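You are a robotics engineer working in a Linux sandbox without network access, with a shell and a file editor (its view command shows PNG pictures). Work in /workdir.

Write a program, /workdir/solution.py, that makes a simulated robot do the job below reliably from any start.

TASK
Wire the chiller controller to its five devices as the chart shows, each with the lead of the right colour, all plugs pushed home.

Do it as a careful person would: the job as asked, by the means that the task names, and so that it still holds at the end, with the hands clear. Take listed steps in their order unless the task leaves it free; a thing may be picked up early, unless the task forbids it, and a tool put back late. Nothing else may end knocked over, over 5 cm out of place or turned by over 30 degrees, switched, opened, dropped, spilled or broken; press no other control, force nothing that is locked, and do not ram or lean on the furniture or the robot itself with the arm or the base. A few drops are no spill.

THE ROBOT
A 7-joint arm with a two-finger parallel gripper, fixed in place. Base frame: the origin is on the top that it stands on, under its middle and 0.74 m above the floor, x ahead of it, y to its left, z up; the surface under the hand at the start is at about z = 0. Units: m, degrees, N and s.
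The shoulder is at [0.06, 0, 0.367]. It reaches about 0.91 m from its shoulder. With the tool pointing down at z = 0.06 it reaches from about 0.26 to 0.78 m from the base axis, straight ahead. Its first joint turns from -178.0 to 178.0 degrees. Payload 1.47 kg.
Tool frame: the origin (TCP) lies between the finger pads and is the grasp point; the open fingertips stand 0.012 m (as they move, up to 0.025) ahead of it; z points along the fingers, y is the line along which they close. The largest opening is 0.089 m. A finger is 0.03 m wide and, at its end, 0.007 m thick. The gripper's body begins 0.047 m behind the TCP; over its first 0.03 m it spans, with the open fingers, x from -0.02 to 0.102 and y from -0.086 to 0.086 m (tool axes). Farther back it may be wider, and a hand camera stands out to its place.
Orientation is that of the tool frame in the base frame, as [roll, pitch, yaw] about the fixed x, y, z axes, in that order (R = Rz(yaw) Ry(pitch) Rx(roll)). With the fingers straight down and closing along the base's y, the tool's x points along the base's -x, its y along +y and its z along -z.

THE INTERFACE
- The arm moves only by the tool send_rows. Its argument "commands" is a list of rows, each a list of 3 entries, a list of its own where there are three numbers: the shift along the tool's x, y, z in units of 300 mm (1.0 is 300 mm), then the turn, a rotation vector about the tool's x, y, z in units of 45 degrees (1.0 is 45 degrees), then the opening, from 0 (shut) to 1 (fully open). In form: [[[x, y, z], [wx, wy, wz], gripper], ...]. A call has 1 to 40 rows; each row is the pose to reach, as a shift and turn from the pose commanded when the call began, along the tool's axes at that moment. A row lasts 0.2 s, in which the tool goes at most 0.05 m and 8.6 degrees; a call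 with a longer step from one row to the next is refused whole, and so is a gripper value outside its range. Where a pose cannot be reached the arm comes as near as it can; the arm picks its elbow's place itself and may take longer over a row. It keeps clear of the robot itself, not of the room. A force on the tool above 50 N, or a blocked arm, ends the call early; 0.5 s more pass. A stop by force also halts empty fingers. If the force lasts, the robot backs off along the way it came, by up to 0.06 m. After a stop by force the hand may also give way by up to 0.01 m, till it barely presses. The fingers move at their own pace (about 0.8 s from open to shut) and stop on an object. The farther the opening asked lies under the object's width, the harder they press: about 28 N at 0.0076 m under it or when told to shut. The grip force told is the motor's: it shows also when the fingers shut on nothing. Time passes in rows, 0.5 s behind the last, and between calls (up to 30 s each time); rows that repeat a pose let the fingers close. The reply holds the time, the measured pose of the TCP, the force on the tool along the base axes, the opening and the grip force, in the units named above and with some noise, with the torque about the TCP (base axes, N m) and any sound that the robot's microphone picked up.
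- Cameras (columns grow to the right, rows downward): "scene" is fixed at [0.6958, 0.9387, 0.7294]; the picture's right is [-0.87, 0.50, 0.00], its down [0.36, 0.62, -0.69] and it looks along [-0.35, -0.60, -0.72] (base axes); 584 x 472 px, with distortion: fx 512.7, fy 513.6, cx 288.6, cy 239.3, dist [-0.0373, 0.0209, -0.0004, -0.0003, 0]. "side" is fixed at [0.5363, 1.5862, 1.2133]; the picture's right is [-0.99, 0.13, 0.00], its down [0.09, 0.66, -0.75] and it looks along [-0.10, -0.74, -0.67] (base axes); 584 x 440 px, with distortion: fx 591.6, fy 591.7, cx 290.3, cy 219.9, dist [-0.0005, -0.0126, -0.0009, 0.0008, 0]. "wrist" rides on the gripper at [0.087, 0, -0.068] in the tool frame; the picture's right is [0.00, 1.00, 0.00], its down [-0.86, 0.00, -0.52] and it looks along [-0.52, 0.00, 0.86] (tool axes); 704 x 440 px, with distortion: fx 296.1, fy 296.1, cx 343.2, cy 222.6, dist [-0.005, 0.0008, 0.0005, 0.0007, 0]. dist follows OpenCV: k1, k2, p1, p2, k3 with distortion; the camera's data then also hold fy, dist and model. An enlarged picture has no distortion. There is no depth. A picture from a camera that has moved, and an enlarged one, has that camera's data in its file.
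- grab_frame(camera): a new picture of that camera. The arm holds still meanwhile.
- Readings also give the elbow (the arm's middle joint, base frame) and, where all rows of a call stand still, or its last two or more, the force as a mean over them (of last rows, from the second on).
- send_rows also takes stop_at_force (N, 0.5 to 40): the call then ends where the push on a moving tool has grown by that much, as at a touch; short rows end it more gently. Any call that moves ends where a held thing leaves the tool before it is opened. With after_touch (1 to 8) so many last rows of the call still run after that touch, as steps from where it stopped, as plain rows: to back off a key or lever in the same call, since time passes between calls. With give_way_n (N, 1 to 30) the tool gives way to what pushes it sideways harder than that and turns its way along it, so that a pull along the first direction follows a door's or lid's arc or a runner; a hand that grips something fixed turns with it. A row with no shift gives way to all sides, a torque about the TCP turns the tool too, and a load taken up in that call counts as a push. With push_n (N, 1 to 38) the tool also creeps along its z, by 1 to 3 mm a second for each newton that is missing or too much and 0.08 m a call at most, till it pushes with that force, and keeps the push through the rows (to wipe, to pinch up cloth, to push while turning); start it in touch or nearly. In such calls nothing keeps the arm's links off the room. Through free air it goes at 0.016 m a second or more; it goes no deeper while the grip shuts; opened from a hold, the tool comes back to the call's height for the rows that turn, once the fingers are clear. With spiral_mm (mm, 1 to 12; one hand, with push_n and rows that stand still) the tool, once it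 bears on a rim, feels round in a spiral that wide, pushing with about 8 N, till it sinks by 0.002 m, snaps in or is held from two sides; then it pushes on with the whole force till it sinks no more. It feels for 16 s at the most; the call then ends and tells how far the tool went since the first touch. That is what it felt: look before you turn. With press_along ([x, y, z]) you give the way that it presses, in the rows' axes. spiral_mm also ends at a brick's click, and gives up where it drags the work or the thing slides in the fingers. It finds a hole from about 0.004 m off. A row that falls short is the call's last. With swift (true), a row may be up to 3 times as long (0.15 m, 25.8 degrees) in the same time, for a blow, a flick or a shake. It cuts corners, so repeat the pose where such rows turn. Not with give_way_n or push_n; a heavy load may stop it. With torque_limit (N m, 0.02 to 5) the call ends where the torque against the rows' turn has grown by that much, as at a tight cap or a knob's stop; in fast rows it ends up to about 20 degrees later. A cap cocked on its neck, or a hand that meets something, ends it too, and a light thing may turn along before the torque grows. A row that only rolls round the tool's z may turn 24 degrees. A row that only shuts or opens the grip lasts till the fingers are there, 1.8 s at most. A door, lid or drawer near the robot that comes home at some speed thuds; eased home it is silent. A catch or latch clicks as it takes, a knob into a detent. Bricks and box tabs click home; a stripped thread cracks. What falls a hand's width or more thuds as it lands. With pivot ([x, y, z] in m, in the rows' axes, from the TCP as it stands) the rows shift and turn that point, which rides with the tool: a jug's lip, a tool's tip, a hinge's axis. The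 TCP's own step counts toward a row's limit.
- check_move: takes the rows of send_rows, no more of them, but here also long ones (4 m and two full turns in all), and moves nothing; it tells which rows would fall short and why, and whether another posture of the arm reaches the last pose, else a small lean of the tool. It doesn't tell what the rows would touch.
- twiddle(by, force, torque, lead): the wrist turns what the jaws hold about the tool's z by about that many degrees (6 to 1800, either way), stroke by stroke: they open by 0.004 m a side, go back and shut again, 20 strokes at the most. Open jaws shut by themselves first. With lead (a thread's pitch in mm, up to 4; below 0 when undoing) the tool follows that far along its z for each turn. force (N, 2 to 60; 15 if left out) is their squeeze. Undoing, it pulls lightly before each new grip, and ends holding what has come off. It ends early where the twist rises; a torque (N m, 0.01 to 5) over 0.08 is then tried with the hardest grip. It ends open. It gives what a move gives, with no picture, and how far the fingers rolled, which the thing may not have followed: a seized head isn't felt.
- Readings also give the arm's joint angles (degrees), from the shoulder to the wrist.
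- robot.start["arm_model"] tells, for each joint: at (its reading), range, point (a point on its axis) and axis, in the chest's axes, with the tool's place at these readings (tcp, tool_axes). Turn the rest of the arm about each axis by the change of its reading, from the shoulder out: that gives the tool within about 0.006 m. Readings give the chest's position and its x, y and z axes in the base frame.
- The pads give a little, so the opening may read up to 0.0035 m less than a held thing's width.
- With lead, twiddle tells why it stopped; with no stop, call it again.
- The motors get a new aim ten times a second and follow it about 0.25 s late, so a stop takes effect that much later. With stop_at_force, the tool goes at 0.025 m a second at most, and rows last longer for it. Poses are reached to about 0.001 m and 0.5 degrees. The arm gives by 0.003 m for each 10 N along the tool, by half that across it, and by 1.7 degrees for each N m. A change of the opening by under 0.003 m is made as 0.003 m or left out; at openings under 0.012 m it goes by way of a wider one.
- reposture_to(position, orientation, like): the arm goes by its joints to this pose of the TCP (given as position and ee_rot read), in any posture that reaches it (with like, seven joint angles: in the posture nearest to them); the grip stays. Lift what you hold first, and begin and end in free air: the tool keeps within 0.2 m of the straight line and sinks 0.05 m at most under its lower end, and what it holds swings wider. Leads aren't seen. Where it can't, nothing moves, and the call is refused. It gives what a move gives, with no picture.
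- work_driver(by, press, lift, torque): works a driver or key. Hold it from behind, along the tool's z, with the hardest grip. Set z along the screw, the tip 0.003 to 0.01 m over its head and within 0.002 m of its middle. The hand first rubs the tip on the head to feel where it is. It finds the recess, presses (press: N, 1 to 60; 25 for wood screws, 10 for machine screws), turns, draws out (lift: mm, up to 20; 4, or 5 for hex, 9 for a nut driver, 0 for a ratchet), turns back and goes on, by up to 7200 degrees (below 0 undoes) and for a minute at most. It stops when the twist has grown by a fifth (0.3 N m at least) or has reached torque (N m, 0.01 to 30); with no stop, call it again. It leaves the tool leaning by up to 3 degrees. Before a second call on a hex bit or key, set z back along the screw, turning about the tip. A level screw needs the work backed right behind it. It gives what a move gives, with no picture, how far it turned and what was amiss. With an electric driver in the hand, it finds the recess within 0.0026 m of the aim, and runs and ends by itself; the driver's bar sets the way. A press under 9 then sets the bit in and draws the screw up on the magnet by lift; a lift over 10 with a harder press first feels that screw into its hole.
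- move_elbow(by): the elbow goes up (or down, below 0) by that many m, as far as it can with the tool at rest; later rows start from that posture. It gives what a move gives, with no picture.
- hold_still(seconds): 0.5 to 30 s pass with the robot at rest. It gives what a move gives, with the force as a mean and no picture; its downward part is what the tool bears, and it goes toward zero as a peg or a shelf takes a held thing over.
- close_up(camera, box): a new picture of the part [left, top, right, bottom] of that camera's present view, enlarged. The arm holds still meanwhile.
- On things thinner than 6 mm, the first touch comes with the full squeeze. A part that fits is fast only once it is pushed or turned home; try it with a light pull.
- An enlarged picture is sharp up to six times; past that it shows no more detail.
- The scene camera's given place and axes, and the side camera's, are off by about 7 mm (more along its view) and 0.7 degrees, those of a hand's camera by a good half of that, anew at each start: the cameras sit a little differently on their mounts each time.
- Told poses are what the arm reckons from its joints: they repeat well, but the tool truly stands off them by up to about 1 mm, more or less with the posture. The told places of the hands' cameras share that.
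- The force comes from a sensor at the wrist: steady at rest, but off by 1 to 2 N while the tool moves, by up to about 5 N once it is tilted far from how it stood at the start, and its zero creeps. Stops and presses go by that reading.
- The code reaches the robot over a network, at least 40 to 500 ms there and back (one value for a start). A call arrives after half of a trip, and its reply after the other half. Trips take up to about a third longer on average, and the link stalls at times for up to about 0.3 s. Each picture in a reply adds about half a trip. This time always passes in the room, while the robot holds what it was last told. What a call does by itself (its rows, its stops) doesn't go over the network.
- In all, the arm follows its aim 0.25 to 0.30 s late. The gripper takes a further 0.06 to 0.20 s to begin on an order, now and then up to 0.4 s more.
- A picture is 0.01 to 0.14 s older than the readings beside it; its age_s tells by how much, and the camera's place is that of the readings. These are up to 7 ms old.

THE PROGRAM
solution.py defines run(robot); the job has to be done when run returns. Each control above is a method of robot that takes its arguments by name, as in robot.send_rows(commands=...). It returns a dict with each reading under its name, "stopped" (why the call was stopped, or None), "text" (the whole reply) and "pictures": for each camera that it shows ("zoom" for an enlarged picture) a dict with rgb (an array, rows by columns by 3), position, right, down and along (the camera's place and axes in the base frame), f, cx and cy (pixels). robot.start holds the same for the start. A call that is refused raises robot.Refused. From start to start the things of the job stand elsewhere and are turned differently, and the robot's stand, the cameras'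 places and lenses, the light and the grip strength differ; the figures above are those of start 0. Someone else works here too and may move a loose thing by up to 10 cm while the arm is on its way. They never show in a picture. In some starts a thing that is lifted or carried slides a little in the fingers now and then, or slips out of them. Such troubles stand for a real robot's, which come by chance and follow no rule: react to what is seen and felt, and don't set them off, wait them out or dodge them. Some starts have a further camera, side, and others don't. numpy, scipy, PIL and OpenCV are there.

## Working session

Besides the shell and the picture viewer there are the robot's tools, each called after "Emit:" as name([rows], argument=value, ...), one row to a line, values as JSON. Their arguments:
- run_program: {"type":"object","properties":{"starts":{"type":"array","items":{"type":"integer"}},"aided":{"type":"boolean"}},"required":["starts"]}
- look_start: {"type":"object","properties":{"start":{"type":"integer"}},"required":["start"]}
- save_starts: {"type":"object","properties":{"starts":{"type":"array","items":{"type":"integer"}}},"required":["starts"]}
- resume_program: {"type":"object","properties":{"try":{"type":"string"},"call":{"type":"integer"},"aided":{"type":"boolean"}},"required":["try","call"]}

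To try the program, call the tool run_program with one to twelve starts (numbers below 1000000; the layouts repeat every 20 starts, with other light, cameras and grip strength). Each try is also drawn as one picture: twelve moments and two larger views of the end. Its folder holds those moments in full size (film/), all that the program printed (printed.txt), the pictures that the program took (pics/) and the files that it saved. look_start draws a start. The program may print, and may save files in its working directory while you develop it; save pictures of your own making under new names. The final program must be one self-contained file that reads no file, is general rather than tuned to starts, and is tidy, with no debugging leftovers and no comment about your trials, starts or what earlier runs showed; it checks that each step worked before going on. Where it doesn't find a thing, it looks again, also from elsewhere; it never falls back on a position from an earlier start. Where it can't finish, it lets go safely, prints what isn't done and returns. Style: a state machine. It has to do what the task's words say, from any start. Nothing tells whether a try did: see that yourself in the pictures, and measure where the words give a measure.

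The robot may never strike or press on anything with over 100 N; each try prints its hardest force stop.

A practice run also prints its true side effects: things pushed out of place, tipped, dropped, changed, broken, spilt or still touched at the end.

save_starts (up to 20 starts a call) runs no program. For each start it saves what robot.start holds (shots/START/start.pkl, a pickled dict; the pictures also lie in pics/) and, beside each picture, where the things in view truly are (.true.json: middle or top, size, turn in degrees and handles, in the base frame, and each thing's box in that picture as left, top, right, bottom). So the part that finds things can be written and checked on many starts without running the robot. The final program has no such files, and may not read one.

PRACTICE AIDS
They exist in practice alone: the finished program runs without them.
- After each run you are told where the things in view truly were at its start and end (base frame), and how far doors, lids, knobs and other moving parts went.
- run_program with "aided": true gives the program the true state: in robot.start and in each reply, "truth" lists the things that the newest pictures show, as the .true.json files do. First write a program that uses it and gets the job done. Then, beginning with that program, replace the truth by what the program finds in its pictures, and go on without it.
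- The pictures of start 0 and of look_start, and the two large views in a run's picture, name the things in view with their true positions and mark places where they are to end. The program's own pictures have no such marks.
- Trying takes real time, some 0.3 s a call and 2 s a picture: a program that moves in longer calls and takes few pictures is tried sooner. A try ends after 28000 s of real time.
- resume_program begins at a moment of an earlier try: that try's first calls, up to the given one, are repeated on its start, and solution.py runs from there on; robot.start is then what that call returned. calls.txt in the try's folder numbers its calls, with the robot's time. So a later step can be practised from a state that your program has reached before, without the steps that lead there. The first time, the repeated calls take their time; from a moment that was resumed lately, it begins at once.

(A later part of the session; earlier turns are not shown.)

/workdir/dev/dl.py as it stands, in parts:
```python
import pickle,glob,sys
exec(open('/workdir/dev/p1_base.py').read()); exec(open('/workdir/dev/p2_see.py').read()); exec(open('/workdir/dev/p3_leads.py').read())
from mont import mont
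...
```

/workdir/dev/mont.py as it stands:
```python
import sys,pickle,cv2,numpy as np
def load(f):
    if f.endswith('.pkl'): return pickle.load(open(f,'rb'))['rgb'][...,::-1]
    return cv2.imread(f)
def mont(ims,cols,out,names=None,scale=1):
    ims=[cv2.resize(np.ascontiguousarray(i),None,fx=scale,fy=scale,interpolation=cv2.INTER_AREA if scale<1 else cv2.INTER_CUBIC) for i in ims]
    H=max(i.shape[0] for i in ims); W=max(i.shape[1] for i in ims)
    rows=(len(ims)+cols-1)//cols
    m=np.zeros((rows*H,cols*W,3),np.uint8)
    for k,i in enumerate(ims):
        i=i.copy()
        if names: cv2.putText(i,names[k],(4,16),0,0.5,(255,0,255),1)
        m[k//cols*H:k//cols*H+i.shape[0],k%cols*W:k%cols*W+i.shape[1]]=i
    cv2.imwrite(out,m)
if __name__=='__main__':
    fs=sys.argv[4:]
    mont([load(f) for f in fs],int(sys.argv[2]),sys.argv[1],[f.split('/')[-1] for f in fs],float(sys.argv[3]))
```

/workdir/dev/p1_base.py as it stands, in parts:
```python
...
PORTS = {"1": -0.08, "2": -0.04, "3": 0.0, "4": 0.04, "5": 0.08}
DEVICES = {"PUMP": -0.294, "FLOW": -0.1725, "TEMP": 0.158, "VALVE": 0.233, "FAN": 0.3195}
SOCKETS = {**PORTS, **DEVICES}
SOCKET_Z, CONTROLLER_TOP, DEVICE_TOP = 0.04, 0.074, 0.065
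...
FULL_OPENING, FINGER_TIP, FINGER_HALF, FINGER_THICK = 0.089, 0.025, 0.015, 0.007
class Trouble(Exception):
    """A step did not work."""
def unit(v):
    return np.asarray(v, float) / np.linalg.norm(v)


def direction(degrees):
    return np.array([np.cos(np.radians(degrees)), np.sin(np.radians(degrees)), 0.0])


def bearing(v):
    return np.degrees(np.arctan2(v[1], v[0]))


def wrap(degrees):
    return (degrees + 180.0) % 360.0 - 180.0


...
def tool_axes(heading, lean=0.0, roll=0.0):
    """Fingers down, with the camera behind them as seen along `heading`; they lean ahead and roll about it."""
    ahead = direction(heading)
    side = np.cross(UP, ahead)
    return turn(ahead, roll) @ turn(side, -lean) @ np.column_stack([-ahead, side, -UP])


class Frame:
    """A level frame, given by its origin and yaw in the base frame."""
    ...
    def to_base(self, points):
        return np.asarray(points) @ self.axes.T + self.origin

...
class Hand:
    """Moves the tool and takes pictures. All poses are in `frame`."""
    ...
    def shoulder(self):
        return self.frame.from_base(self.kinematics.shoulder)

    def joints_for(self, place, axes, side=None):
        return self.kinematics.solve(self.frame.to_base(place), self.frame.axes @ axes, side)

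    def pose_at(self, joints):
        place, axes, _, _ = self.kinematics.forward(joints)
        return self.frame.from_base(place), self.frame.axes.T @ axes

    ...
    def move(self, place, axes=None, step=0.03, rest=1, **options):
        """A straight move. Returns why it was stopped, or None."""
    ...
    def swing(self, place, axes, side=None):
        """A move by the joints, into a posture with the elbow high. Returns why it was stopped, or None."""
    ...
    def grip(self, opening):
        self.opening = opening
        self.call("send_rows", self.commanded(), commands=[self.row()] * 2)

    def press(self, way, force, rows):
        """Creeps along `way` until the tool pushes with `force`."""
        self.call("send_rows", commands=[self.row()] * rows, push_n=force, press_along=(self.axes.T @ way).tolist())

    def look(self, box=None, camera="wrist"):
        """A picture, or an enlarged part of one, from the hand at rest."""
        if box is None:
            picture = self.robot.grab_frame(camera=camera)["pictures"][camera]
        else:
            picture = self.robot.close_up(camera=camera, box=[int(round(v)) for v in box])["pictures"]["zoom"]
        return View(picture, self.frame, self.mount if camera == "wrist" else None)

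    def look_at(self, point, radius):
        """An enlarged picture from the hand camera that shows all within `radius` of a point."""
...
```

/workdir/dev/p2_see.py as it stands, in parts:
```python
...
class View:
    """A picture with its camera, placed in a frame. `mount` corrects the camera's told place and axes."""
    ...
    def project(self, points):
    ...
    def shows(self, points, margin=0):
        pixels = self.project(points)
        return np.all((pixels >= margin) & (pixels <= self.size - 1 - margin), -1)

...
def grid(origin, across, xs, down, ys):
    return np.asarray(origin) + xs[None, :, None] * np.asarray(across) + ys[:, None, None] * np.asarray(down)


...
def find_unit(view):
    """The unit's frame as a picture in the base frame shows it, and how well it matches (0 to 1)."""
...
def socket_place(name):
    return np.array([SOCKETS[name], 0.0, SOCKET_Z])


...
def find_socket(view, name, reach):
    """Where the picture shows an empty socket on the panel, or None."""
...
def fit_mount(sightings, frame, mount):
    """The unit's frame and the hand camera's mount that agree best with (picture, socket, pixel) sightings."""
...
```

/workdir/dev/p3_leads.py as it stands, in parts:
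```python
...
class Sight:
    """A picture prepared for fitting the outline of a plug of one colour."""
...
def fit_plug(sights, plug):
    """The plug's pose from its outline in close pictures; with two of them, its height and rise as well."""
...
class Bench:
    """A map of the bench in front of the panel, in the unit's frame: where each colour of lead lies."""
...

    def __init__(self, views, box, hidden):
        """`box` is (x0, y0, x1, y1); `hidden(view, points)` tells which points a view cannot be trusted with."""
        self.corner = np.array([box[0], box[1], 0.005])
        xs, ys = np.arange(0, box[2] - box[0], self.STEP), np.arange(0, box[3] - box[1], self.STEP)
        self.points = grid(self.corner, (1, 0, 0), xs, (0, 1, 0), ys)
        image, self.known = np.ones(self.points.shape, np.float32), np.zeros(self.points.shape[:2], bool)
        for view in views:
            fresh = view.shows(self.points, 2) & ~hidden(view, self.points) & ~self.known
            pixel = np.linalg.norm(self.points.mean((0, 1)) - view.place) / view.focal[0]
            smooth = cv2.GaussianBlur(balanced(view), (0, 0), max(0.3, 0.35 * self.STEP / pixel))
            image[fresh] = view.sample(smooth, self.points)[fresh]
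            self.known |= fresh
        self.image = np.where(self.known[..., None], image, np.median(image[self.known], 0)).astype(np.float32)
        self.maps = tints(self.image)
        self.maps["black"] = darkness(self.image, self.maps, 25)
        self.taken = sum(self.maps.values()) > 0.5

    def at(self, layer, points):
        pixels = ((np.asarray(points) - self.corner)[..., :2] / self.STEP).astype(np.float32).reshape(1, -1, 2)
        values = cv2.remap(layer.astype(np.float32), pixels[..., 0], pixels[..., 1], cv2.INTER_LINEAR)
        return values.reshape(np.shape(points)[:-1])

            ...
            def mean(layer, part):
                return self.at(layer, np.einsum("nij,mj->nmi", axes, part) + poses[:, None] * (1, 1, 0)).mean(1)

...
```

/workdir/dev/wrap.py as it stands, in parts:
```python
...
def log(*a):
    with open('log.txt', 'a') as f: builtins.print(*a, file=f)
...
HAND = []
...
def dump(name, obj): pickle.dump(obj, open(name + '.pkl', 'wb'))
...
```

```bash
cd /workdir/dev; cat > p4_plan.py <<'EOF'


# --------------------------------------------------------------------------------------------- planning

GRIP_OPENING, GRIP_BACK = 0.024, 0.004
HOVER, STAND_OFF, HOME_Y = 0.085, 0.028, -0.016
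STAND = np.array([(-0.16, -0.16, 0.0), (0.135, 0.21, 0.105)])
UNIT_BOXES = np.array(
    [[(-0.108, 0, 0), (0.108, 0.106, CONTROLLER_TOP)], [(-0.37, -0.02, 0), (0.37, 0.12, 0.004)],
     [(-0.37, 0.036, 0), (0.0, 0.12, 0.085)], [(0.0, 0.036, 0), (0.38, 0.12, 0.105)],
     [(-0.45, 0.11, 0), (0.45, 0.45, 0.28)]]
    + [[(at - 0.027, 0, 0), (at + 0.027, 0.034, DEVICE_TOP)] for at in DEVICES.values()])


def hand_points():
    """Points on the outside of the nearly shut gripper and its camera, in the tool frame."""
    heights = (-0.025, -0.018, 0.0185, 0.03, 0.039, 0.045, 0.065, 0.08, 0.2)
    halves = (0.019, 0.024, 0.03, 0.042, 0.06, 0.069, 0.069, 0.055, 0.05)
    points = [(x, y, z) for x in (0.07, 0.087, 0.104) for y in (-0.018, 0.018) for z in (-0.047, -0.09)]
    for height in np.r_[np.arange(-0.025, 0.08, 0.003), np.arange(0.08, 0.2, 0.01)]:
        half, depth = np.interp(height, heights, halves), FINGER_HALF if height < 0.07 else 0.038
        points += [(x, y, -height) for x in (-depth, depth) for y in (-half, -0.012, 0.012, half)]
    return np.array(points)


HAND_POINTS = hand_points()
FINGERTIPS = np.array([(x, y, FINGER_TIP) for x in (-FINGER_HALF, FINGER_HALF) for y in (-0.019, 0.019)])


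def box_distance(points, boxes):
    """The least distance of points from boxes; below 0 inside one."""
    beyond = np.maximum(boxes[None, :, 0] - points[:, None], points[:, None] - boxes[None, :, 1])
    return np.min(np.linalg.norm(np.maximum(beyond, 0), axis=2) + np.minimum(beyond.max(2), 0))


class Grasp:
    """A way to take a plug from the bench. A firm one will do for pushing it home."""

    def __init__(self, plug, lean, roll, skew=0.0):
        self.plug, self.lean, self.roll, self.skew = plug, lean, roll, skew
        self.axes = tool_axes(plug.heading + skew, lean, roll)
        self.firm = abs(lean) <= 20 and abs(roll) <= 12
        along, lowest = self.axes[:, 2], (FINGERTIPS @ self.axes[2]).min()
        point = plug.place - GRIP_BACK * direction(plug.heading)
        self.place = point - along * (point[2] + lowest) / along[2]
        self.hover = self.place - HOVER * along


class Planner:
    """Finds poses that the arm reaches without touching the unit, its plugs or the robot's stand."""

    def __init__(self, hand, filled):
        self.hand, self.filled = hand, filled

    @property
    def side(self):
        """The sign of the last joint's angle when the hand faces the panel."""
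        return 1 if wrap(bearing(-self.hand.shoulder) - 270.0) > 0 else -1

    def room(self, place, axes, own=None):
        """How far the hand at a pose is from all that it must not touch, leaving out the plug in socket `own`."""
        points = place + HAND_POINTS @ axes.T
        plugs = [[socket_place(name) - (0.007, 0.045, 0.007), socket_place(name) + (0.007, 0, 0.007)]
                 for name in self.filled if name != own]
        boxes = np.concatenate([UNIT_BOXES, np.reshape(plugs, (-1, 2, 3))])
        above_bench = points[HAND_POINTS[:, 2] < -0.015, 2].min() - 0.012
        return min(box_distance(points, boxes), box_distance(self.hand.frame.to_base(points), STAND[None]), above_bench)

    def reaches(self, place, axes):
        """Whether the arm gets there with its elbow neither stretched nor folded to the end."""
        joints = self.hand.joints_for(place, axes, self.side)
        return joints is not None and 32.0 < joints[3] < 174.0

    def grasp(self, plug):
        """The most upright way to take a plug, or None."""
        ways = [(lean, roll) for lean in (0, 10, 20, -10, -20, 30, 40, -30) for roll in (0, 6, -6, 12, -12, 18, -18)]
        grasps = sorted((Grasp(plug, *way) for way in ways),
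                        key=lambda g: (not g.firm, abs(g.lean) + 2 * abs(g.roll) + 5 * (g.lean < 0)))
        for grasp in grasps:
            if (min(self.room(place, grasp.axes) for place in np.linspace(grasp.place, grasp.hover, 5)) > 0.003
                    and self.reaches(grasp.place, grasp.axes) and self.reaches(grasp.hover, grasp.axes)):
                return grasp
        return None

    def socket_roll(self, name, lean):
        """The least roll about a plug with which the hand gets to a socket."""
        for roll in sorted(range(-50, 51, 5), key=abs):
            axes = tool_axes(90, lean, roll)
            home = socket_place(name) + (0, HOME_Y - GRIP_BACK, 0) - 0.019 * axes[:, 2]
            before = home - (0, STAND_OFF, 0)
            places = (home, before, home - HOVER * axes[:, 2], before - HOVER * axes[:, 2])
            if all(self.reaches(place, axes) for place in places):
                return roll
        raise Trouble(f"socket {name} is out of reach")

    def clear_path(self, joints):
        """Whether a swing from the present posture to `joints` keeps the hand well clear."""
        poses = [self.hand.pose_at(q) for q in np.linspace(self.hand.joints, joints, 16)[1:-1]]
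        return all(self.room(*pose) > 0.012 and pose[0][2] > 0.08 for pose in poses)


def clutter(bench, grasp):
    """How much of other things lies on a plug or where the fingers come down beside it (0: nothing)."""
    plug = grasp.plug
    ahead, side = direction(plug.heading), direction(plug.heading + 90)
    along, across = np.arange(-0.021, 0.0135, 0.001), np.arange(-0.024, 0.0245, 0.001)
    points = grid(plug.place, ahead, along, side, across)
    others = bench.at(bench.taken & (bench.maps[plug.colour] < 0.3), points) * (np.abs(across) > 0.009)[:, None]
    own = bench.at(bench.maps[plug.colour], points) * (np.abs(across) > 0.0105)[:, None]
    over = bench.at(sum(layer for colour, layer in bench.maps.items() if colour not in (plug.colour, "black")), points)
    return float(np.sum(others + own + 2 * over * (np.abs(across) < 0.006)[:, None]) / 150)
EOF
cat > p5_job.py <<'EOF'


# ---------------------------------------------------------------------------------------------- the job

SURVEY = (np.array([0.0, -0.10, 0.36]), tool_axes(90, -18))
SURVEY_BOXES = ((20, 0, 430, 257), (274, 0, 684, 257))
BENCH_BOX = (-0.46, -0.37, 0.46, -0.012)
PORT_VIEWS = ((0.0, -0.06, 0.13, 90, 10, 0), (0.0, -0.055, 0.11, 120, 10, 0), (0.0, -0.055, 0.11, 60, 10, 0),
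              (0.0, -0.045, 0.11, 90, 0, 22), (0.0, -0.045, 0.11, 90, 0, -22), (0.0, -0.05, 0.08, 90, 0, 0))
HANG_HEIGHT = 0.47


class Job:
    """The state machine. Each state is a method that returns the next one."""

    def __init__(self, robot):
        self.robot, self.hand = robot, Hand(robot)
        self.wiring = {"red": ("1", "PUMP"), "black": ("2", "TEMP"), "blue": ("3", "FLOW"), "yellow": ("4", "FAN"), "green": ("5", "VALVE")}
        self.filled = {}
        self.planner = Planner(self.hand, self.filled)
        self.bench = self.grasp = self.held = self.socket = None
        self.setbacks = 0

    def run(self):
        state = self.locate_unit
        while state:
            log('STATE', state.__name__)
            try:
                state = state()
            except Trouble as trouble:
                print('trouble', state.__name__, trouble); log('TROUBLE', trouble)
                state = self.recover

    # Ways to get about.

    def open_sockets(self, colour):
        return [name for name in self.wiring[colour] if name not in self.filled]

    def travel(self, place, axes):
        """Swings to a pose, by way of the survey pose where the direct way is not clear."""
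        hand, side = self.hand, self.planner.side
        joints = hand.joints_for(place, axes, side)
        if joints is not None and not self.planner.clear_path(joints):
            log('detour')
            self.expect_free(hand.swing(np.array([0.0, -0.12, 0.22]), tool_axes(90), side))
        self.expect_free(hand.swing(place, axes, side))

    def expect_free(self, stopped):
        if stopped:
            raise Trouble(f"a move was stopped: {stopped}")

    def withdraw(self, distance=HOVER):
        self.hand.move(self.hand.place - distance * self.hand.axes[:, 2], step=0.02)

    def check_held(self):
        if not 0.011 < self.hand.width < 0.0165:
            raise Trouble("the plug is not between the fingers")

    # The states.

    def locate_unit(self):
        hand = self.hand
        hand.frame, match = find_unit(View(self.robot.start["pictures"]["scene"], Frame()))
        hand.opening = GRIP_OPENING
        hand.move(np.r_[hand.place[:2], 0.38])
        hand.swing(np.array([0, -0.13, 0.33]), tool_axes(90, -18))
        hand.frame, match = find_unit(View(hand.look().picture, Frame()))
        return self.calibrate

    def calibrate(self):
        hand, sightings = self.hand, []
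        hand.grip(FULL_OPENING)
        for x, y, z, heading, lean, roll in PORT_VIEWS:
            hand.swing(np.array([x, y, z]), tool_axes(heading, lean, roll))
            view = hand.look((120, 100, 570, 382))
            for name in PORTS:
                found = find_socket(view, name, 0.016 if len(sightings) < 10 else 0.006)
                if found is not None:
                    sightings.append((view.picture, name, view.project(found)))
            if sightings:
                hand.frame, hand.mount, miss = fit_mount(sightings, hand.frame, hand.mount)
        log('fit', hand.frame.origin, hand.frame.yaw, hand.mount * 1000, miss, len(sightings), 'shoulder', hand.shoulder)
        hand.grip(GRIP_OPENING)
        self.withdraw(0.04)
        return self.survey

    def survey(self):
        hand = self.hand
        self.travel(*SURVEY)
        self.bench = Bench([hand.look(box) for box in SURVEY_BOXES], BENCH_BOX)
        if len(self.filled) == len(SOCKETS):
            show_bench(self, [])
            return None
        options, seen = [], []
        for colour in self.wiring:
            left = len(self.open_sockets(colour))
            plugs = self.bench.plugs(colour)[:left]
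            seen += plugs
            for plug in plugs:
                grasp = self.planner.grasp(plug)
                if grasp:
                    rear = -np.mean([p.place[1] for p in plugs])
                    cost = (2 * clutter(self.bench, grasp) + 0.01 * abs(grasp.lean) + 0.02 * abs(grasp.roll)
                            + 1.0 * (not grasp.firm) + 3 * (1 - plug.score) + (10 * rear if left == 2 else -3))
                    options.append((cost, grasp))
                    log(f'   {colour} {plug.place[:2]} h{plug.heading:.0f} s{plug.score:.2f} lean {grasp.lean} roll {grasp.roll} clutter {clutter(self.bench, grasp):.2f} cost {cost:.2f}')
                else: log(f'   {colour} {plug.place[:2]} h{plug.heading:.0f} s{plug.score:.2f} no grasp')
        if not options:
            show_bench(self, seen)
            raise Trouble("no plug can be taken")
        self.grasp = min(options, key=lambda option: option[0])[1]
        show_bench(self, seen)
        return self.pick

    def pick(self):
        hand, plug = self.hand, self.grasp.plug
        self.travel(self.grasp.hover, self.grasp.axes)
        view = hand.look_at(plug.place, 0.05)
        near = Bench([view], np.r_[plug.place[:2] - 0.06, plug.place[:2] + 0.06])
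        plugs = [p for p in near.plugs(plug.colour) if np.linalg.norm(p.place - plug.place) < 0.025]
        if not plugs:
            raise Trouble("the plug is not where it was")
        plug = fit_plug([Sight(view, plug.colour)], plugs[0])
        log(f'pick {plug.colour} moved {(plug.place - self.grasp.plug.place) * 1000} {plug.heading - self.grasp.plug.heading:.1f} s {plugs[0].score:.2f} {plug.score:.2f}')
        keep('pick', view, plug)
        self.grasp = grasp = self.planner.grasp(plug)
        if grasp is None:
            raise Trouble("the plug cannot be taken")
        along = grasp.axes[:, 2]
        self.expect_free(hand.move(grasp.place - 0.04 * along, grasp.axes, step=0.02))
        hand.move(grasp.place + 0.005 * along, step=0.004, stop_at_force=3)
        gap = (grasp.place - hand.place) @ along
        hand.grip(0.0)
        log(f'gap {gap * 1000:.1f} width {hand.width * 1000:.1f}')
        self.check_held()
        place, axis = (plug.place - hand.place + (0, 0, gap if abs(gap) < 0.002 else 0)) @ hand.axes, plug.axis @ hand.axes
        self.held = (place * (1, 0, 1), unit(axis * (1, 0, 1)))
        self.in_hand('grasped')
        self.withdraw()
        self.check_held()
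        sockets = self.open_sockets(plug.colour)
        self.socket = max(sockets, key=lambda name: np.linalg.norm(socket_place(name) - hand.shoulder))
        return self.lay_out if len(sockets) == 2 else self.carry

    def in_hand(self, tag):
        hand = self.hand
        view = hand.look_at(hand.place + hand.axes @ self.held[0], 0.028)
        keep_hand(tag, self, view)

    def landing_place(self):
        bench, colour = self.bench, self.grasp.plug.colour
        free = ~(bench.taken & (bench.maps[colour] < 0.3)) & bench.known
        room = cv2.distanceTransform(free.astype(np.uint8), cv2.DIST_L2, 3) * bench.STEP
        room = cv2.GaussianBlur(np.minimum(room, 0.035), (0, 0), 15)
        start, towards = socket_place(self.socket) * (1, 0, 0), np.sign(self.hand.shoulder[0])
        places = [start + reach * direction(-90 + towards * angle) for reach in (0.24, 0.27, 0.30, 0.33) for angle in range(0, 70, 5)]
        places = [p for p in places if p[1] > -0.29 and 0.3 < np.linalg.norm((p - self.hand.shoulder)[:2]) < 0.68]
        return max(places, key=lambda p: bench.at(room, p) - 0.02 * abs(np.linalg.norm(p - start) - 0.3))

    def lay_out(self):
        """Lifts the whole lead clear of the others, over a free place for its other plug."""
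        hand = self.hand
        landing = self.landing_place()
        log('landing', landing)
        self.expect_free(hand.swing(landing + (0, 0.07, HANG_HEIGHT), tool_axes(90, self.grasp.lean * self.grasp.firm), self.planner.side))
        self.check_held()
        keep('hang', hand.look(camera='scene'), None)
        return self.carry

    def socket_pose(self, y, shift=(0, 0, 0)):
        place, axis = self.held
        lean = np.degrees(np.arctan2(-axis[2], -axis[0]))
        axes = tool_axes(90, -lean, self.planner.socket_roll(self.socket, -lean))
        return socket_place(self.socket) + (0, y, 0) + shift - axes @ place, axes

    def carry(self):
        hand = self.hand
        place, axes = self.socket_pose(HOME_Y - STAND_OFF)
        self.travel(place - HOVER * axes[:, 2], axes)
        self.check_held()
        self.expect_free(hand.move(place, axes, step=0.015, rest=2))
        self.check_held()
        return self.insert

    def insert(self):
        hand = self.hand
        self.in_hand('before')
        view = hand.look_at(socket_place(self.socket), 0.02)
        found = find_socket(view, self.socket, 0.005)
        keep('socket', view, None)
        shift = np.zeros(3) if found is None else found - socket_place(self.socket)
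        log('socket', self.socket, None if found is None else shift * 1000)
        for dz in (0.0007, 0.003, -0.002):
            place, axes = self.socket_pose(HOME_Y - 0.014, shift + (0, 0, dz))
            hand.move(place, axes, step=0.01, rest=2)
            hand.press((0, 1, 0), 8, 10)
            y = (hand.place + hand.axes @ self.held[0])[1]
            log(f'touch y {y * 1000:.1f}')
            if y > -0.0235:
                break
        else:
            raise Trouble("the pin does not go in")
        for force in (14, 20, 26, 30):
            hand.press((0, 1, 0), force, 12)
            y = (hand.place + hand.axes @ self.held[0])[1]
            log(f'push {force} y {y * 1000:.1f}')
            if "snap" in hand.reply["text"]:
                break
        else:
            print('no snap', self.socket)
        self.in_hand('after')
        hand.press((0, 1, 0), 1, 6)
        hand.grip(GRIP_OPENING)
        self.withdraw()
        self.filled[self.socket] = self.grasp.plug.colour
        return self.survey

    def recover(self):
        self.setbacks += 1
        self.hand.grip(GRIP_OPENING)
        if self.hand.place[2] < 0.1:
            self.withdraw()
        return self.survey if self.setbacks < 4 else None


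def run(robot):
    Job(robot).run()
EOF
python - <<'EOF'
s=open('p3_leads.py').read()
s=s.replace('''    def __init__(self, views, box, hidden):
        """`box` is (x0, y0, x1, y1); `hidden(view, points)` tells which points a view cannot be trusted with."""
''','''    def __init__(self, views, box):
        """`box` is the part of the bench to map: (x0, y0, x1, y1)."""
''').replace("view.shows(self.points, 2) & ~hidden(view, self.points) & ~self.known","view.shows(self.points, 2) & ~self.known")
s=s.replace('''        self.image = np.where(self.known[..., None], image, np.median(image[self.known], 0)).astype(np.float32)
''','''        self.image = image.copy()
        dim = (cv2.blur(image.mean(2), (3, 3)) < 0.55).astype(np.uint8)
        bulky = cv2.morphologyEx(dim, cv2.MORPH_OPEN, cv2.getStructuringElement(cv2.MORPH_ELLIPSE, (37, 37)))
        self.known &= cv2.dilate(bulky, np.ones((25, 25), np.uint8)) == 0
        self.image[~self.known] = np.median(image[self.known], 0) if self.known.any() else 1.0
''')
open('p3_leads.py','w').write(s)
EOF
cat >> wrap.py <<'EOF'
COUNT = [0]
def _name(tag): COUNT[0] += 1; return f'k{COUNT[0]:03d}_{tag}'
def show_bench(job, plugs):
    b = job.bench
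    im = np.clip(b.image[::-1, :, ::-1] * 190, 0, 255).astype(np.uint8).copy()
    px = lambda p: (int((p[0] - b.corner[0]) / b.STEP), len(im) - 1 - int((p[1] - b.corner[1]) / b.STEP))
    for p in plugs:
        cv2.arrowedLine(im, px(p.place + 0.02 * p.axis), px(p.place + 0.04 * p.axis), (255, 0, 255), 1, tipLength=0.3)
        if job.grasp is not None and job.grasp.plug is p: cv2.circle(im, px(p.place), 30, (255, 0, 255), 1)
    n = _name('bench'); cv2.imwrite(n + '.png', im); log('saved', n)
def keep(tag, view, plug):
    n = _name(tag); log('saved', n)
    cv2.imwrite(n + '.jpg', view.rgb[..., ::-1])
    if plug is not None: dump(n, dict(picture=view.picture, frame=(HAND[0].frame.origin, HAND[0].frame.yaw), mount=HAND[0].mount, plug=(plug.colour, plug.place, plug.heading, plug.rise)))
def keep_hand(tag, job, view):
    h = job.hand; n = _name(tag); log('saved', n, 'held', job.held)
    cv2.imwrite(n + '.jpg', view.rgb[..., ::-1])
    dump(n, dict(picture=view.picture, frame=(h.frame.origin, h.frame.yaw), mount=h.mount, place=h.place, axes=h.axes, held=job.held, colour=job.grasp.plug.colour, truth=h.reply.get('truth'), socket=job.socket))
EOF
cat > build.sh <<'EOF'
#!/bin/bash
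# build.sh [final]
cd /workdir/dev
cat p1_base.py p2_see.py p3_leads.py p4_plan.py p5_job.py wrap.py > ../solution.py
python -m py_compile ../solution.py && python -m pyflakes ../solution.py 2>/dev/null | head
EOF
chmod +x build.sh; ./build.sh; sed -i "s/extra = \[l for l in r\['text'\].split('\\\\n') if/extra = [l[:110] for l in r['text'].split('\\\\n') if/" wrap.py; ./build.sh
```

```text
(no output)
```

Emit:
run_program(starts=[0], aided=true)

```text
start 0: the program ran to its end; ended at 23 s after 16 calls; force stops 0; side effects: none; picture: runs/009_start0/film.png
truly, at the start (base frame, m): red lead middle [0.359, 0.308, 0.003]; red plug middle [0.502, 0.475, 0.007], turned -40.0 degrees; red plug middle [0.216, 0.141, 0.007], turned -40.0 degrees; blue lead middle [0.307, 0.444, 0.003]; blue plug middle [0.473, 0.588, 0.007], turned 130.0 degrees; blue plug middle [0.141, 0.3, 0.007], turned -49.0 degrees; black lead middle [0.46, 0.384, 0.003]; black plug middle [0.617, 0.538, 0.007], turned -46.0 degrees; black plug middle [0.302, 0.232, 0.007], turned 133.0 degrees; green lead middle [0.327, 0.409, 0.003]; green plug middle [0.492, 0.554, 0.007], turned -49.0 degrees; green plug middle [0.161, 0.265, 0.007], turned 131.0 degrees; yellow lead middle [0.426, 0.446, 0.003]; yellow plug middle [0.581, 0.601, 0.007], turned 135.0 degrees; yellow plug middle [0.271, 0.29, 0.007], turned -45.0 degrees; wiring chart middle [0.664, 0.102, 0.133], turned -130.0 degrees
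truly, at the end (base frame, m): red lead middle [0.359, 0.308, 0.003]; red plug middle [0.502, 0.475, 0.007], turned -40.0 degrees; red plug middle [0.216, 0.141, 0.007], turned -40.0 degrees; blue lead middle [0.307, 0.444, 0.003]; blue plug middle [0.473, 0.588, 0.007], turned 130.0 degrees; blue plug middle [0.141, 0.3, 0.007], turned -49.0 degrees; black lead middle [0.46, 0.384, 0.003]; black plug middle [0.617, 0.538, 0.007], turned -46.0 degrees; black plug middle [0.302, 0.232, 0.007], turned 133.0 degrees; green lead middle [0.327, 0.409, 0.003]; green plug middle [0.492, 0.554, 0.007], turned -49.0 degrees; green plug middle [0.161, 0.265, 0.007], turned 131.0 degrees; yellow lead middle [0.426, 0.446, 0.003]; yellow plug middle [0.581, 0.601, 0.007], turned 135.0 degrees; yellow plug middle [0.271, 0.29, 0.007], turned -45.0 degrees; wiring chart middle [0.664, 0.102, 0.133], turned -130.0 degrees
Traceback (most recent call last):
  File "solution.py", line 919, in run
    try: _run(Spy(robot))
         ~~~~^^^^^^^^^^^^
  File "solution.py", line 887, in run
    Job(robot).run()
    ~~~~~~~~~~~~~~^^
  File "solution.py", line 689, in run
    state = state()
  File "solution.py", line 742, in calibrate
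    log('fit', hand.frame.origin, hand.frame.yaw, hand.mount * 1000, miss, len(sightings), 'shoulder', hand.shoulder)
                                                                     ^^^^
UnboundLocalError: cannot access local variable 'miss' where it is not associated with a value
```

```bash
cd /workdir; cut -c1-170 runs/009_start0/log.txt | head -24; cd dev;  python mont.py ../tmp/m.png 3 0.5 $(ls ../runs/009_start0/pics/*.png | tail -7 | head -6)
```

```text
STATE locate_unit
  #1 send 5  t3.2 p[187.2 154.7 380. ] F[ 0.3  0.1 -0.1] w24.0/0.0 J[  81  -34  -59  122  -30   80 -147] 
  #2 repo 0  t5.2 p[   0.2 -130.7  329.8] F[ 1.3  0.3 -0.6] w24.0/0.1 J[  41    7    1  109   20   66 -102] 
  #3 grab_frame {'camera': 'wrist'} 
STATE calibrate
  #4 send 2  t8.7 p[ 108.  -221.6  330. ] F[-0.9  1.1 -0.4] w88.8/0.0 J[  41    7    0  109   20   66 -102] 
  #5 repo 0  t12.1 p[  0.1 -60.1 130.1] F[-0.3  0.4  0.5] w88.8/0.1 J[ 47   0   2 155  11  34  30] 
  #6 close_up {'camera': 'wrist', 'box': [120, 100, 570, 382]} 
  #7 repo 0  t13.4 p[ -0.1 -54.2 110.2] F[-0.3  0.2  0.2] w88.8/0.0 J[ 48   4   4 154   3  32   9] 
  #8 close_up {'camera': 'wrist', 'box': [120, 100, 570, 382]} 
  #9 repo 0  t15.2 p[ -0.2 -55.3 109.9] F[-0.2  0.5 -0.1] w88.8/0.0 J[ 46   2   4 158  22  25  50] 
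  #10 close_up {'camera': 'wrist', 'box': [120, 100, 570, 382]} 
  #11 repo 0  t16.9 p[  0.6 -45.3 110. ] F[ 0.8 -0.3  0. ] w88.8/0.1 J[ 56   9   5 148 -21  43  70] 
  #12 close_up {'camera': 'wrist', 'box': [120, 100, 570, 382]} 
  #13 repo 0  t20.0 p[ -0.5 -45.  110. ] F[-0.3  0.7 -0.7] w88.8/0.0 J[ 47  -1   8 164  86  15 -38] 
  #14 close_up {'camera': 'wrist', 'box': [120, 100, 570, 382]} 
  #15 repo 0  t22.6 p[  0.2 -49.9  80. ] F[-0.1  0.2 -0.4] w88.8/0.1 J[ 54   8   0 162   1  10  43] 
  #16 close_up {'camera': 'wrist', 'box': [120, 100, 570, 382]} 
Traceback (most recent call last):
  File "solution.py", line 919, in run
    try: _run(Spy(robot))
         ~~~~^^^^^^^^^^^^
  File "solution.py", line 887, in run
    Job(robot).run()
```

View /workdir/tmp/m.png

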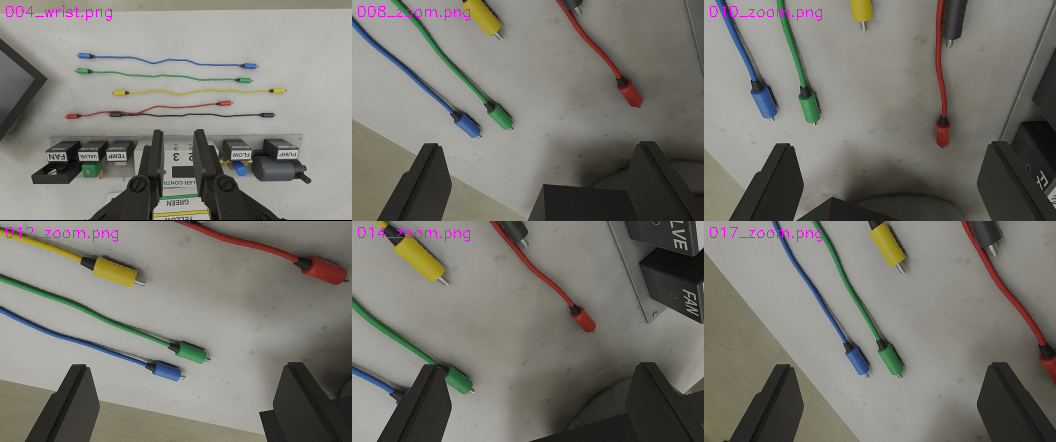

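```bash
cd /workdir/dev; python - <<'EOF'
s=open('p5_job.py').read()
s=s.replace("        hand.opening = GRIP_OPENING\n","").replace("        hand.grip(FULL_OPENING)\n","")
s=s.replace("        return self.calibrate\n","        log('match', match); assert match > 0.65\n        return self.calibrate\n")
open('p5_job.py','w').write(s)
EOF
./build.sh
```

```text
(no output)
```

Emit:
run_program(starts=[0], aided=true)

```text
start 0: the program ran to its end; ended at 115 s after 84 calls; force stops 0; side effects: none; picture: runs/010_start0/film.png
truly, at the start (base frame, m): red lead middle [0.359, 0.308, 0.003]; red plug middle [0.502, 0.475, 0.007], turned -40.0 degrees; red plug middle [0.216, 0.141, 0.007], turned -40.0 degrees; blue lead middle [0.307, 0.444, 0.003]; blue plug middle [0.473, 0.588, 0.007], turned 130.0 degrees; blue plug middle [0.141, 0.3, 0.007], turned -49.0 degrees; black lead middle [0.46, 0.384, 0.003]; black plug middle [0.617, 0.538, 0.007], turned -46.0 degrees; black plug middle [0.302, 0.232, 0.007], turned 133.0 degrees; green lead middle [0.327, 0.409, 0.003]; green plug middle [0.492, 0.554, 0.007], turned -49.0 degrees; green plug middle [0.161, 0.265, 0.007], turned 131.0 degrees; yellow lead middle [0.426, 0.446, 0.003]; yellow plug middle [0.581, 0.601, 0.007], turned 135.0 degrees; yellow plug middle [0.271, 0.29, 0.007], turned -45.0 degrees; wiring chart middle [0.664, 0.102, 0.133], turned -130.0 degrees
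truly, at the end (base frame, m): red lead middle [0.378, 0.333, 0.003]; red plug middle [0.524, 0.498, 0.007], turned 138.0 degrees; red plug middle [0.237, 0.164, 0.007], turned -39.0 degrees; blue lead middle [0.307, 0.444, 0.003]; blue plug middle [0.473, 0.588, 0.007], turned 130.0 degrees; blue plug middle [0.141, 0.3, 0.007], turned -49.0 degrees; black lead middle [0.34, 0.482, 0.013]; black plug middle [0.498, 0.336, 0.04], turned -131.0 degrees; black plug middle [0.216, 0.594, -0.085], turned 132.0 degrees; green lead middle [0.327, 0.409, 0.003]; green plug middle [0.492, 0.554, 0.007], turned -49.0 degrees; green plug middle [0.161, 0.265, 0.007], turned 131.0 degrees; yellow lead middle [0.42, 0.452, 0.003]; yellow plug middle [0.581, 0.602, 0.007], turned -45.0 degrees; yellow plug middle [0.272, 0.291, 0.007], turned 142.0 degrees; wiring chart middle [0.664, 0.102, 0.133], turned -130.0 degrees
trouble lay_out a pose is out of reach
trouble lay_out a pose is out of reach
trouble lay_out a pose is out of reach
trouble lay_out a pose is out of reach
```

```bash
cd /workdir; cat > dev/lg.sh <<'EOF'
#!/bin/bash
# lg.sh RUN from to : compact log
sed -n "${2:-1},${3:-400}p" /workdir/runs/$1*/log.txt | grep -v close_up | sed -e 's/  */ /g' -e "s/'stop_at_force'/saf/" -e "s/, 'press_along': \[[^]]*\]//" -e 's/held (array.*//' -e 's/\[ /[/g' | cut -c1-${4:-150}
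EOF
chmod +x dev/lg.sh; dev/lg.sh 010 18 85; ls runs/010_start0 | grep -v pkl | tr '\n' ' '
```

```text
fit [0.481 0.2978 -0.0008] 225.05536990631455 [-3.3437 0.8091 -0.2942 6.5983 -7.5977 11.2744] 0.0003681773654699657 26 shoulder [0.5082 -0.0875 0.3678
 #16 send 2 t19.9 p[-0. -49.7 80.5] F[0.2 -0.2 -0.1] w24.0/0.1 J[41 32 0 119 0 29 -94] 
 #17 send 4 t21.3 p[0. -49.3 120.2] F[-0.1 0. -0.6] w24.0/0.1 J[40 26 0 119 0 34 -94] 
STATE survey
 #18 repo 0 t22.8 p[0.2 -99.9 360.4] F[0.7 0.1 0.2] w24.0/0.1 J[36 7 3 104 18 72 -102] 
 red [0.3027 -0.0785] h3 s1.01 lean 10 roll 0 clutter 0.00 cost 1.02
 red [-0.1417 -0.1104] h-180 s0.96 lean 0 roll 0 clutter 0.00 cost 1.06
 black [0.1779 -0.0809] h0 s1.00 lean 0 roll 0 clutter 0.65 cost 2.07
 black [-0.2673 -0.0753] h-179 s0.99 lean 20 roll 0 clutter 0.00 cost 1.02
 blue [0.2431 -0.2454] h-5 s1.00 lean 0 roll 0 clutter 0.00 cost 2.30
 blue [-0.2031 -0.2114] h175 s0.99 lean 10 roll 0 clutter 0.00 cost 2.42
 yellow [-0.2899 -0.1446] h179 s1.02 lean 20 roll 6 clutter 0.00 cost 1.71
 yellow [0.1557 -0.1437] h1 s1.01 lean 0 roll 0 clutter 0.00 cost 1.42
 green [0.251 -0.2057] h-3 s0.94 lean 0 roll 0 clutter 0.00 cost 2.07
 green [-0.1898 -0.1735] h175 s0.93 lean 0 roll 0 clutter 0.00 cost 2.10
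saved k001_bench
STATE pick
 #21 repo 0 t26.8 p[280.5 -79.8 110.8] F[-0.1 -0.4 -0.4] w24.0/0.0 J[42 -8 2 169 -1 29 -3] 
pick red moved [-0.2201 2.8597 0. ] 1.1 s 1.01 0.54
saved k002_pick
 #23 send 4 t28.4 p[287.9 -76.5 66.7] F[-0.1 0.1 0. ] w24.0/0.1 J[40 5 2 170 -5 16 -2] 
 #24 send 13 {saf: 3} t31.5 p[294.6 -75.8 28.1] F[0.2 -0.1 3. ] w24.0/0.0 J[43 17 -2 168 -10 5 1] ['stopped in row 12: the force on the tool changed b
 #25 send 2 t33.1 p[294.5 -75.8 28.2] F[0.1 -0. 0.2] w14.0/28.5 J[43 17 -2 168 -9 5 1] 
gap 0.9 width 14.0
saved k003_grasped 
 #27 send 6 t35.0 p[280.2 -77.3 112.1] F[-0.1 -0.1 -0.2] w14.0/27.7 J[39 -9 4 169 -1 29 -5] 
STATE lay_out
landing [-0.129 -0.2858 0. ]
TROUBLE a pose is out of reach
STATE recover
 #28 send 2 t36.2 p[280.1 -77.2 112.1] F[-0.2 0.1 0. ] w24.0/0.0 J[39 -8 4 169 -1 29 -5] ['heard: thud']
STATE survey
 #29 repo 0 t39.0 p[-0.1 -99.7 360.3] F[0.7 0.1 -0.4] w24.0/0.0 J[38 7 1 104 19 72 -103] 
 red [0.3048 -0.0774] h7 s1.00 lean 10 roll 0 clutter 0.00 cost 1.04
 red [-0.142 -0.1117] h-175 s0.98 lean 0 roll 0 clutter 0.00 cost 1.00
 black [-0.2679 -0.0729] h176 s1.00 lean 20 roll 0 clutter 0.00 cost 0.96
 black [0.1733 -0.0788] h-2 s0.96 lean 0 roll 0 clutter 0.98 cost 2.82
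 blue [0.2435 -0.2444] h-4 s1.00 lean 0 roll 0 clutter 0.00 cost 2.28
 blue [-0.203 -0.2111] h174 s0.99 lean 10 roll 0 clutter 0.00 cost 2.40
 yellow [-0.2872 -0.144 ] h178 s1.00 lean 20 roll 0 clutter 0.00 cost 1.63
 yellow [0.1557 -0.1432] h-0 s1.00 lean 0 roll 0 clutter 0.00 cost 1.44
 green [0.2541 -0.2052] h-5 s0.94 lean 0 roll 0 clutter 0.00 cost 2.08
 green [-0.1905 -0.1731] h175 s0.94 lean 0 roll 0 clutter 0.00 cost 2.09
saved k004_bench
STATE pick
 #32 repo 0 t42.0 p[-227.5 -75.6 108.7] F[0.2 -0.1 -0.2] w24.0/0.0 J[32 58 17 74 -28 32 -161] 
pick black moved [2.2729 -1.4005 0. ] 3.8 s 1.02 0.65
saved k005_pick
 #34 send 4 t43.8 p[-240. -73.9 65.6] F[0.5 -0.4 -0.3] w24.0/0.0 J[32 67 18 66 -29 31 -166] 
 #35 send 13 {saf: 3} t46.8 p[-252.7 -74.7 29.5] F[0.9 -0.2 0.2] w24.0/0.0 J[34 75 18 56 -28 32 -168] ['stopped in row 12: the force on the tool chang
 #36 send 2 t48.2 p[-253.8 -74.6 29.3] F[0.4 -0.2 -0.4] w13.6/28.1 J[34 76 18 56 -28 32 -168] 
gap 1.2 width 13.6
saved k006_grasped 
 #38 send 6 t50.1 p[-224.9 -74.2 109.5] F[0.2 -0.4 -0.5] w13.6/28.2 J[29 58 20 75 -29 31 -164] 
STATE lay_out
landing [0.0376 -0.2898 0. ]
 #39 repo 0 t52.9 p[38.3 -219.8 469.8] F[-0.5 -0.6 -0.7] w13.6/28.1 J[67 9 4 83 -19 96 -65] 
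 #40 grab_frame {'camera': 'scene'} 
saved k007_hang
calls.txt film film.png k001_bench.png k002_pick.jpg k003_grasped.jpg k004_bench.png k005_pick.jpg k006_grasped.jpg k007_hang.jpg k008_before.jpg k009_socket.jpg k010_after.jpg k011_bench.png k012_pick.jpg k013_grasped.jpg k014_bench.png k015_pick.jpg k016_grasped.jpg k017_bench.png k018_pick.jpg k019_grasped.jpg log.txt pics printed.txt solution.py 
```

```bash
cd /workdir/runs/010_start0; python ../../dev/mont.py ../../tmp/m.png 3 0.7 k001* k002*.jpg k003*.jpg k004*.jpg k005*.jpg k006*.jpg k007*.jpg k008*.png
```

```text
[ WARN:0@0.019] global loadsave.cpp:275 findDecoder imread_('k004*.jpg'): can't open/read file: check file path/integrity
[ WARN:0@0.023] global loadsave.cpp:275 findDecoder imread_('k008*.png'): can't open/read file: check file path/integrity
Traceback (most recent call last):
  File "/workdir/runs/010_start0/../../dev/mont.py", line 17, in <module>
    mont([load(f) for f in fs],int(sys.argv[2]),sys.argv[1],[f.split('/')[-1] for f in fs],float(sys.argv[3]))
    ~~~~^^^^^^^^^^^^^^^^^^^^^^^^^^^^^^^^^^^^^^^^^^^^^^^^^^^^^^^^^^^^^^^^^^^^^^^^^^^^^^^^^^^^^^^^^^^^^^^^^^^^^^
  File "/workdir/runs/010_start0/../../dev/mont.py", line 6, in mont
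    ims=[cv2.resize(np.ascontiguousarray(i),None,fx=scale,fy=scale,interpolation=cv2.INTER_AREA if scale<1 else cv2.INTER_CUBIC) for i in ims]
         ~~~~~~~~~~^^^^^^^^^^^^^^^^^^^^^^^^^^^^^^^^^^^^^^^^^^^^^^^^^^^^^^^^^^^^^^^^^^^^^^^^^^^^^^^^^^^^^^^^^^^^^^^^^^^^^^^^^^^^^
cv2.error: OpenCV(4.12.0) :-1: error: (-5:Bad argument) in function 'resize'
> Overload resolution failed:
>  - src data type = object is not supported
>  - Expected Ptr<cv::UMat> for argument 'src'
```

View /workdir/tmp/m.png

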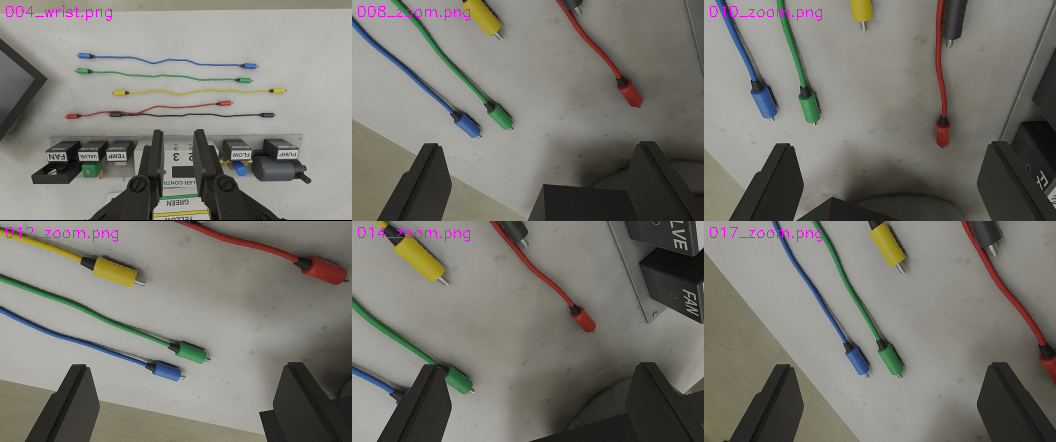

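```bash
cd /workdir; cat > dev/km.sh <<'EOF'
#!/bin/bash
# km.sh RUN COLS SCALE k-numbers or patterns... : montage of kept pictures
d=$(ls -d /workdir/runs/$1* | head -1); c=$2; s=$3; shift 3; f=""
for k in "$@"; do
  if [[ $k =~ ^[0-9]+$ ]]; then p=$(printf "k%03d_*" $k); else p="k*$k*"; fi
  f="$f $(ls $d/$p | grep -v pkl)"
done
rm -f /workdir/tmp/m.png; python /workdir/dev/mont.py /workdir/tmp/m.png $c $s $f
EOF
chmod +x dev/km.sh; dev/km.sh 010 3 0.65 2 3 5 6 7 8 9 10 11; dev/lg.sh 010 86 104
```

```text
STATE carry
 #41 repo 0 t54.9 p[-39.8 -84.6 140.6] F[-0.4 -0.6 0. ] w13.6/28.4 J[52 32 -1 107 -27 47 -64] 
 #42 send 8 t57.1 p[-39.4 -55.8 61.1] F[-0.6 -0.4 -0.4] w13.6/28.1 J[50 41 -3 106 -30 37 -62] 
STATE insert
saved k008_before 
saved k009_socket
socket 2 [-0.015 0. 0.25 ]
 #45 send 4 t58.8 p[-40. -41.9 61.8] F[-0.2 -0.8 0.1] w13.6/28.2 J[48 41 -3 107 -31 37 -63] 
 #46 send 10 {'push_n': 8} t61.4 p[-39.1 -33.2 62.1] F[1.6 -7.1 1.1] w13.6/28.4 J[47 41 -3 107 -31 36 -65] 
touch y -21.4
 #47 send 12 {'push_n': 14} t64.4 p[-39.4 -27.5 62.4] F[4.3 -13.5 2.4] w13.6/28.1 J[46 41 -3 107 -30 36 -66] ['heard: snap']
push 14 y -15.9
saved k010_after 
 #49 send 6 {'push_n': 1} t66.3 p[-39.5 -27.9 62.1] F[0.3 -2.7 -0.2] w13.6/27.7 J[47 41 -3 107 -31 36 -65] 
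 #50 send 2 t67.7 p[-40.3 -28. 61.8] F[-0.7 -0.3 -0.1] w23.6/0.1 J[47 41 -3 107 -31 36 -65] 
 #51 send 6 t69.5 p[-40.9 -56.6 141.7] F[-0.6 -0.6 0.4] w23.6/0.1 J[48 31 0 108 -28 46 -67] 
```

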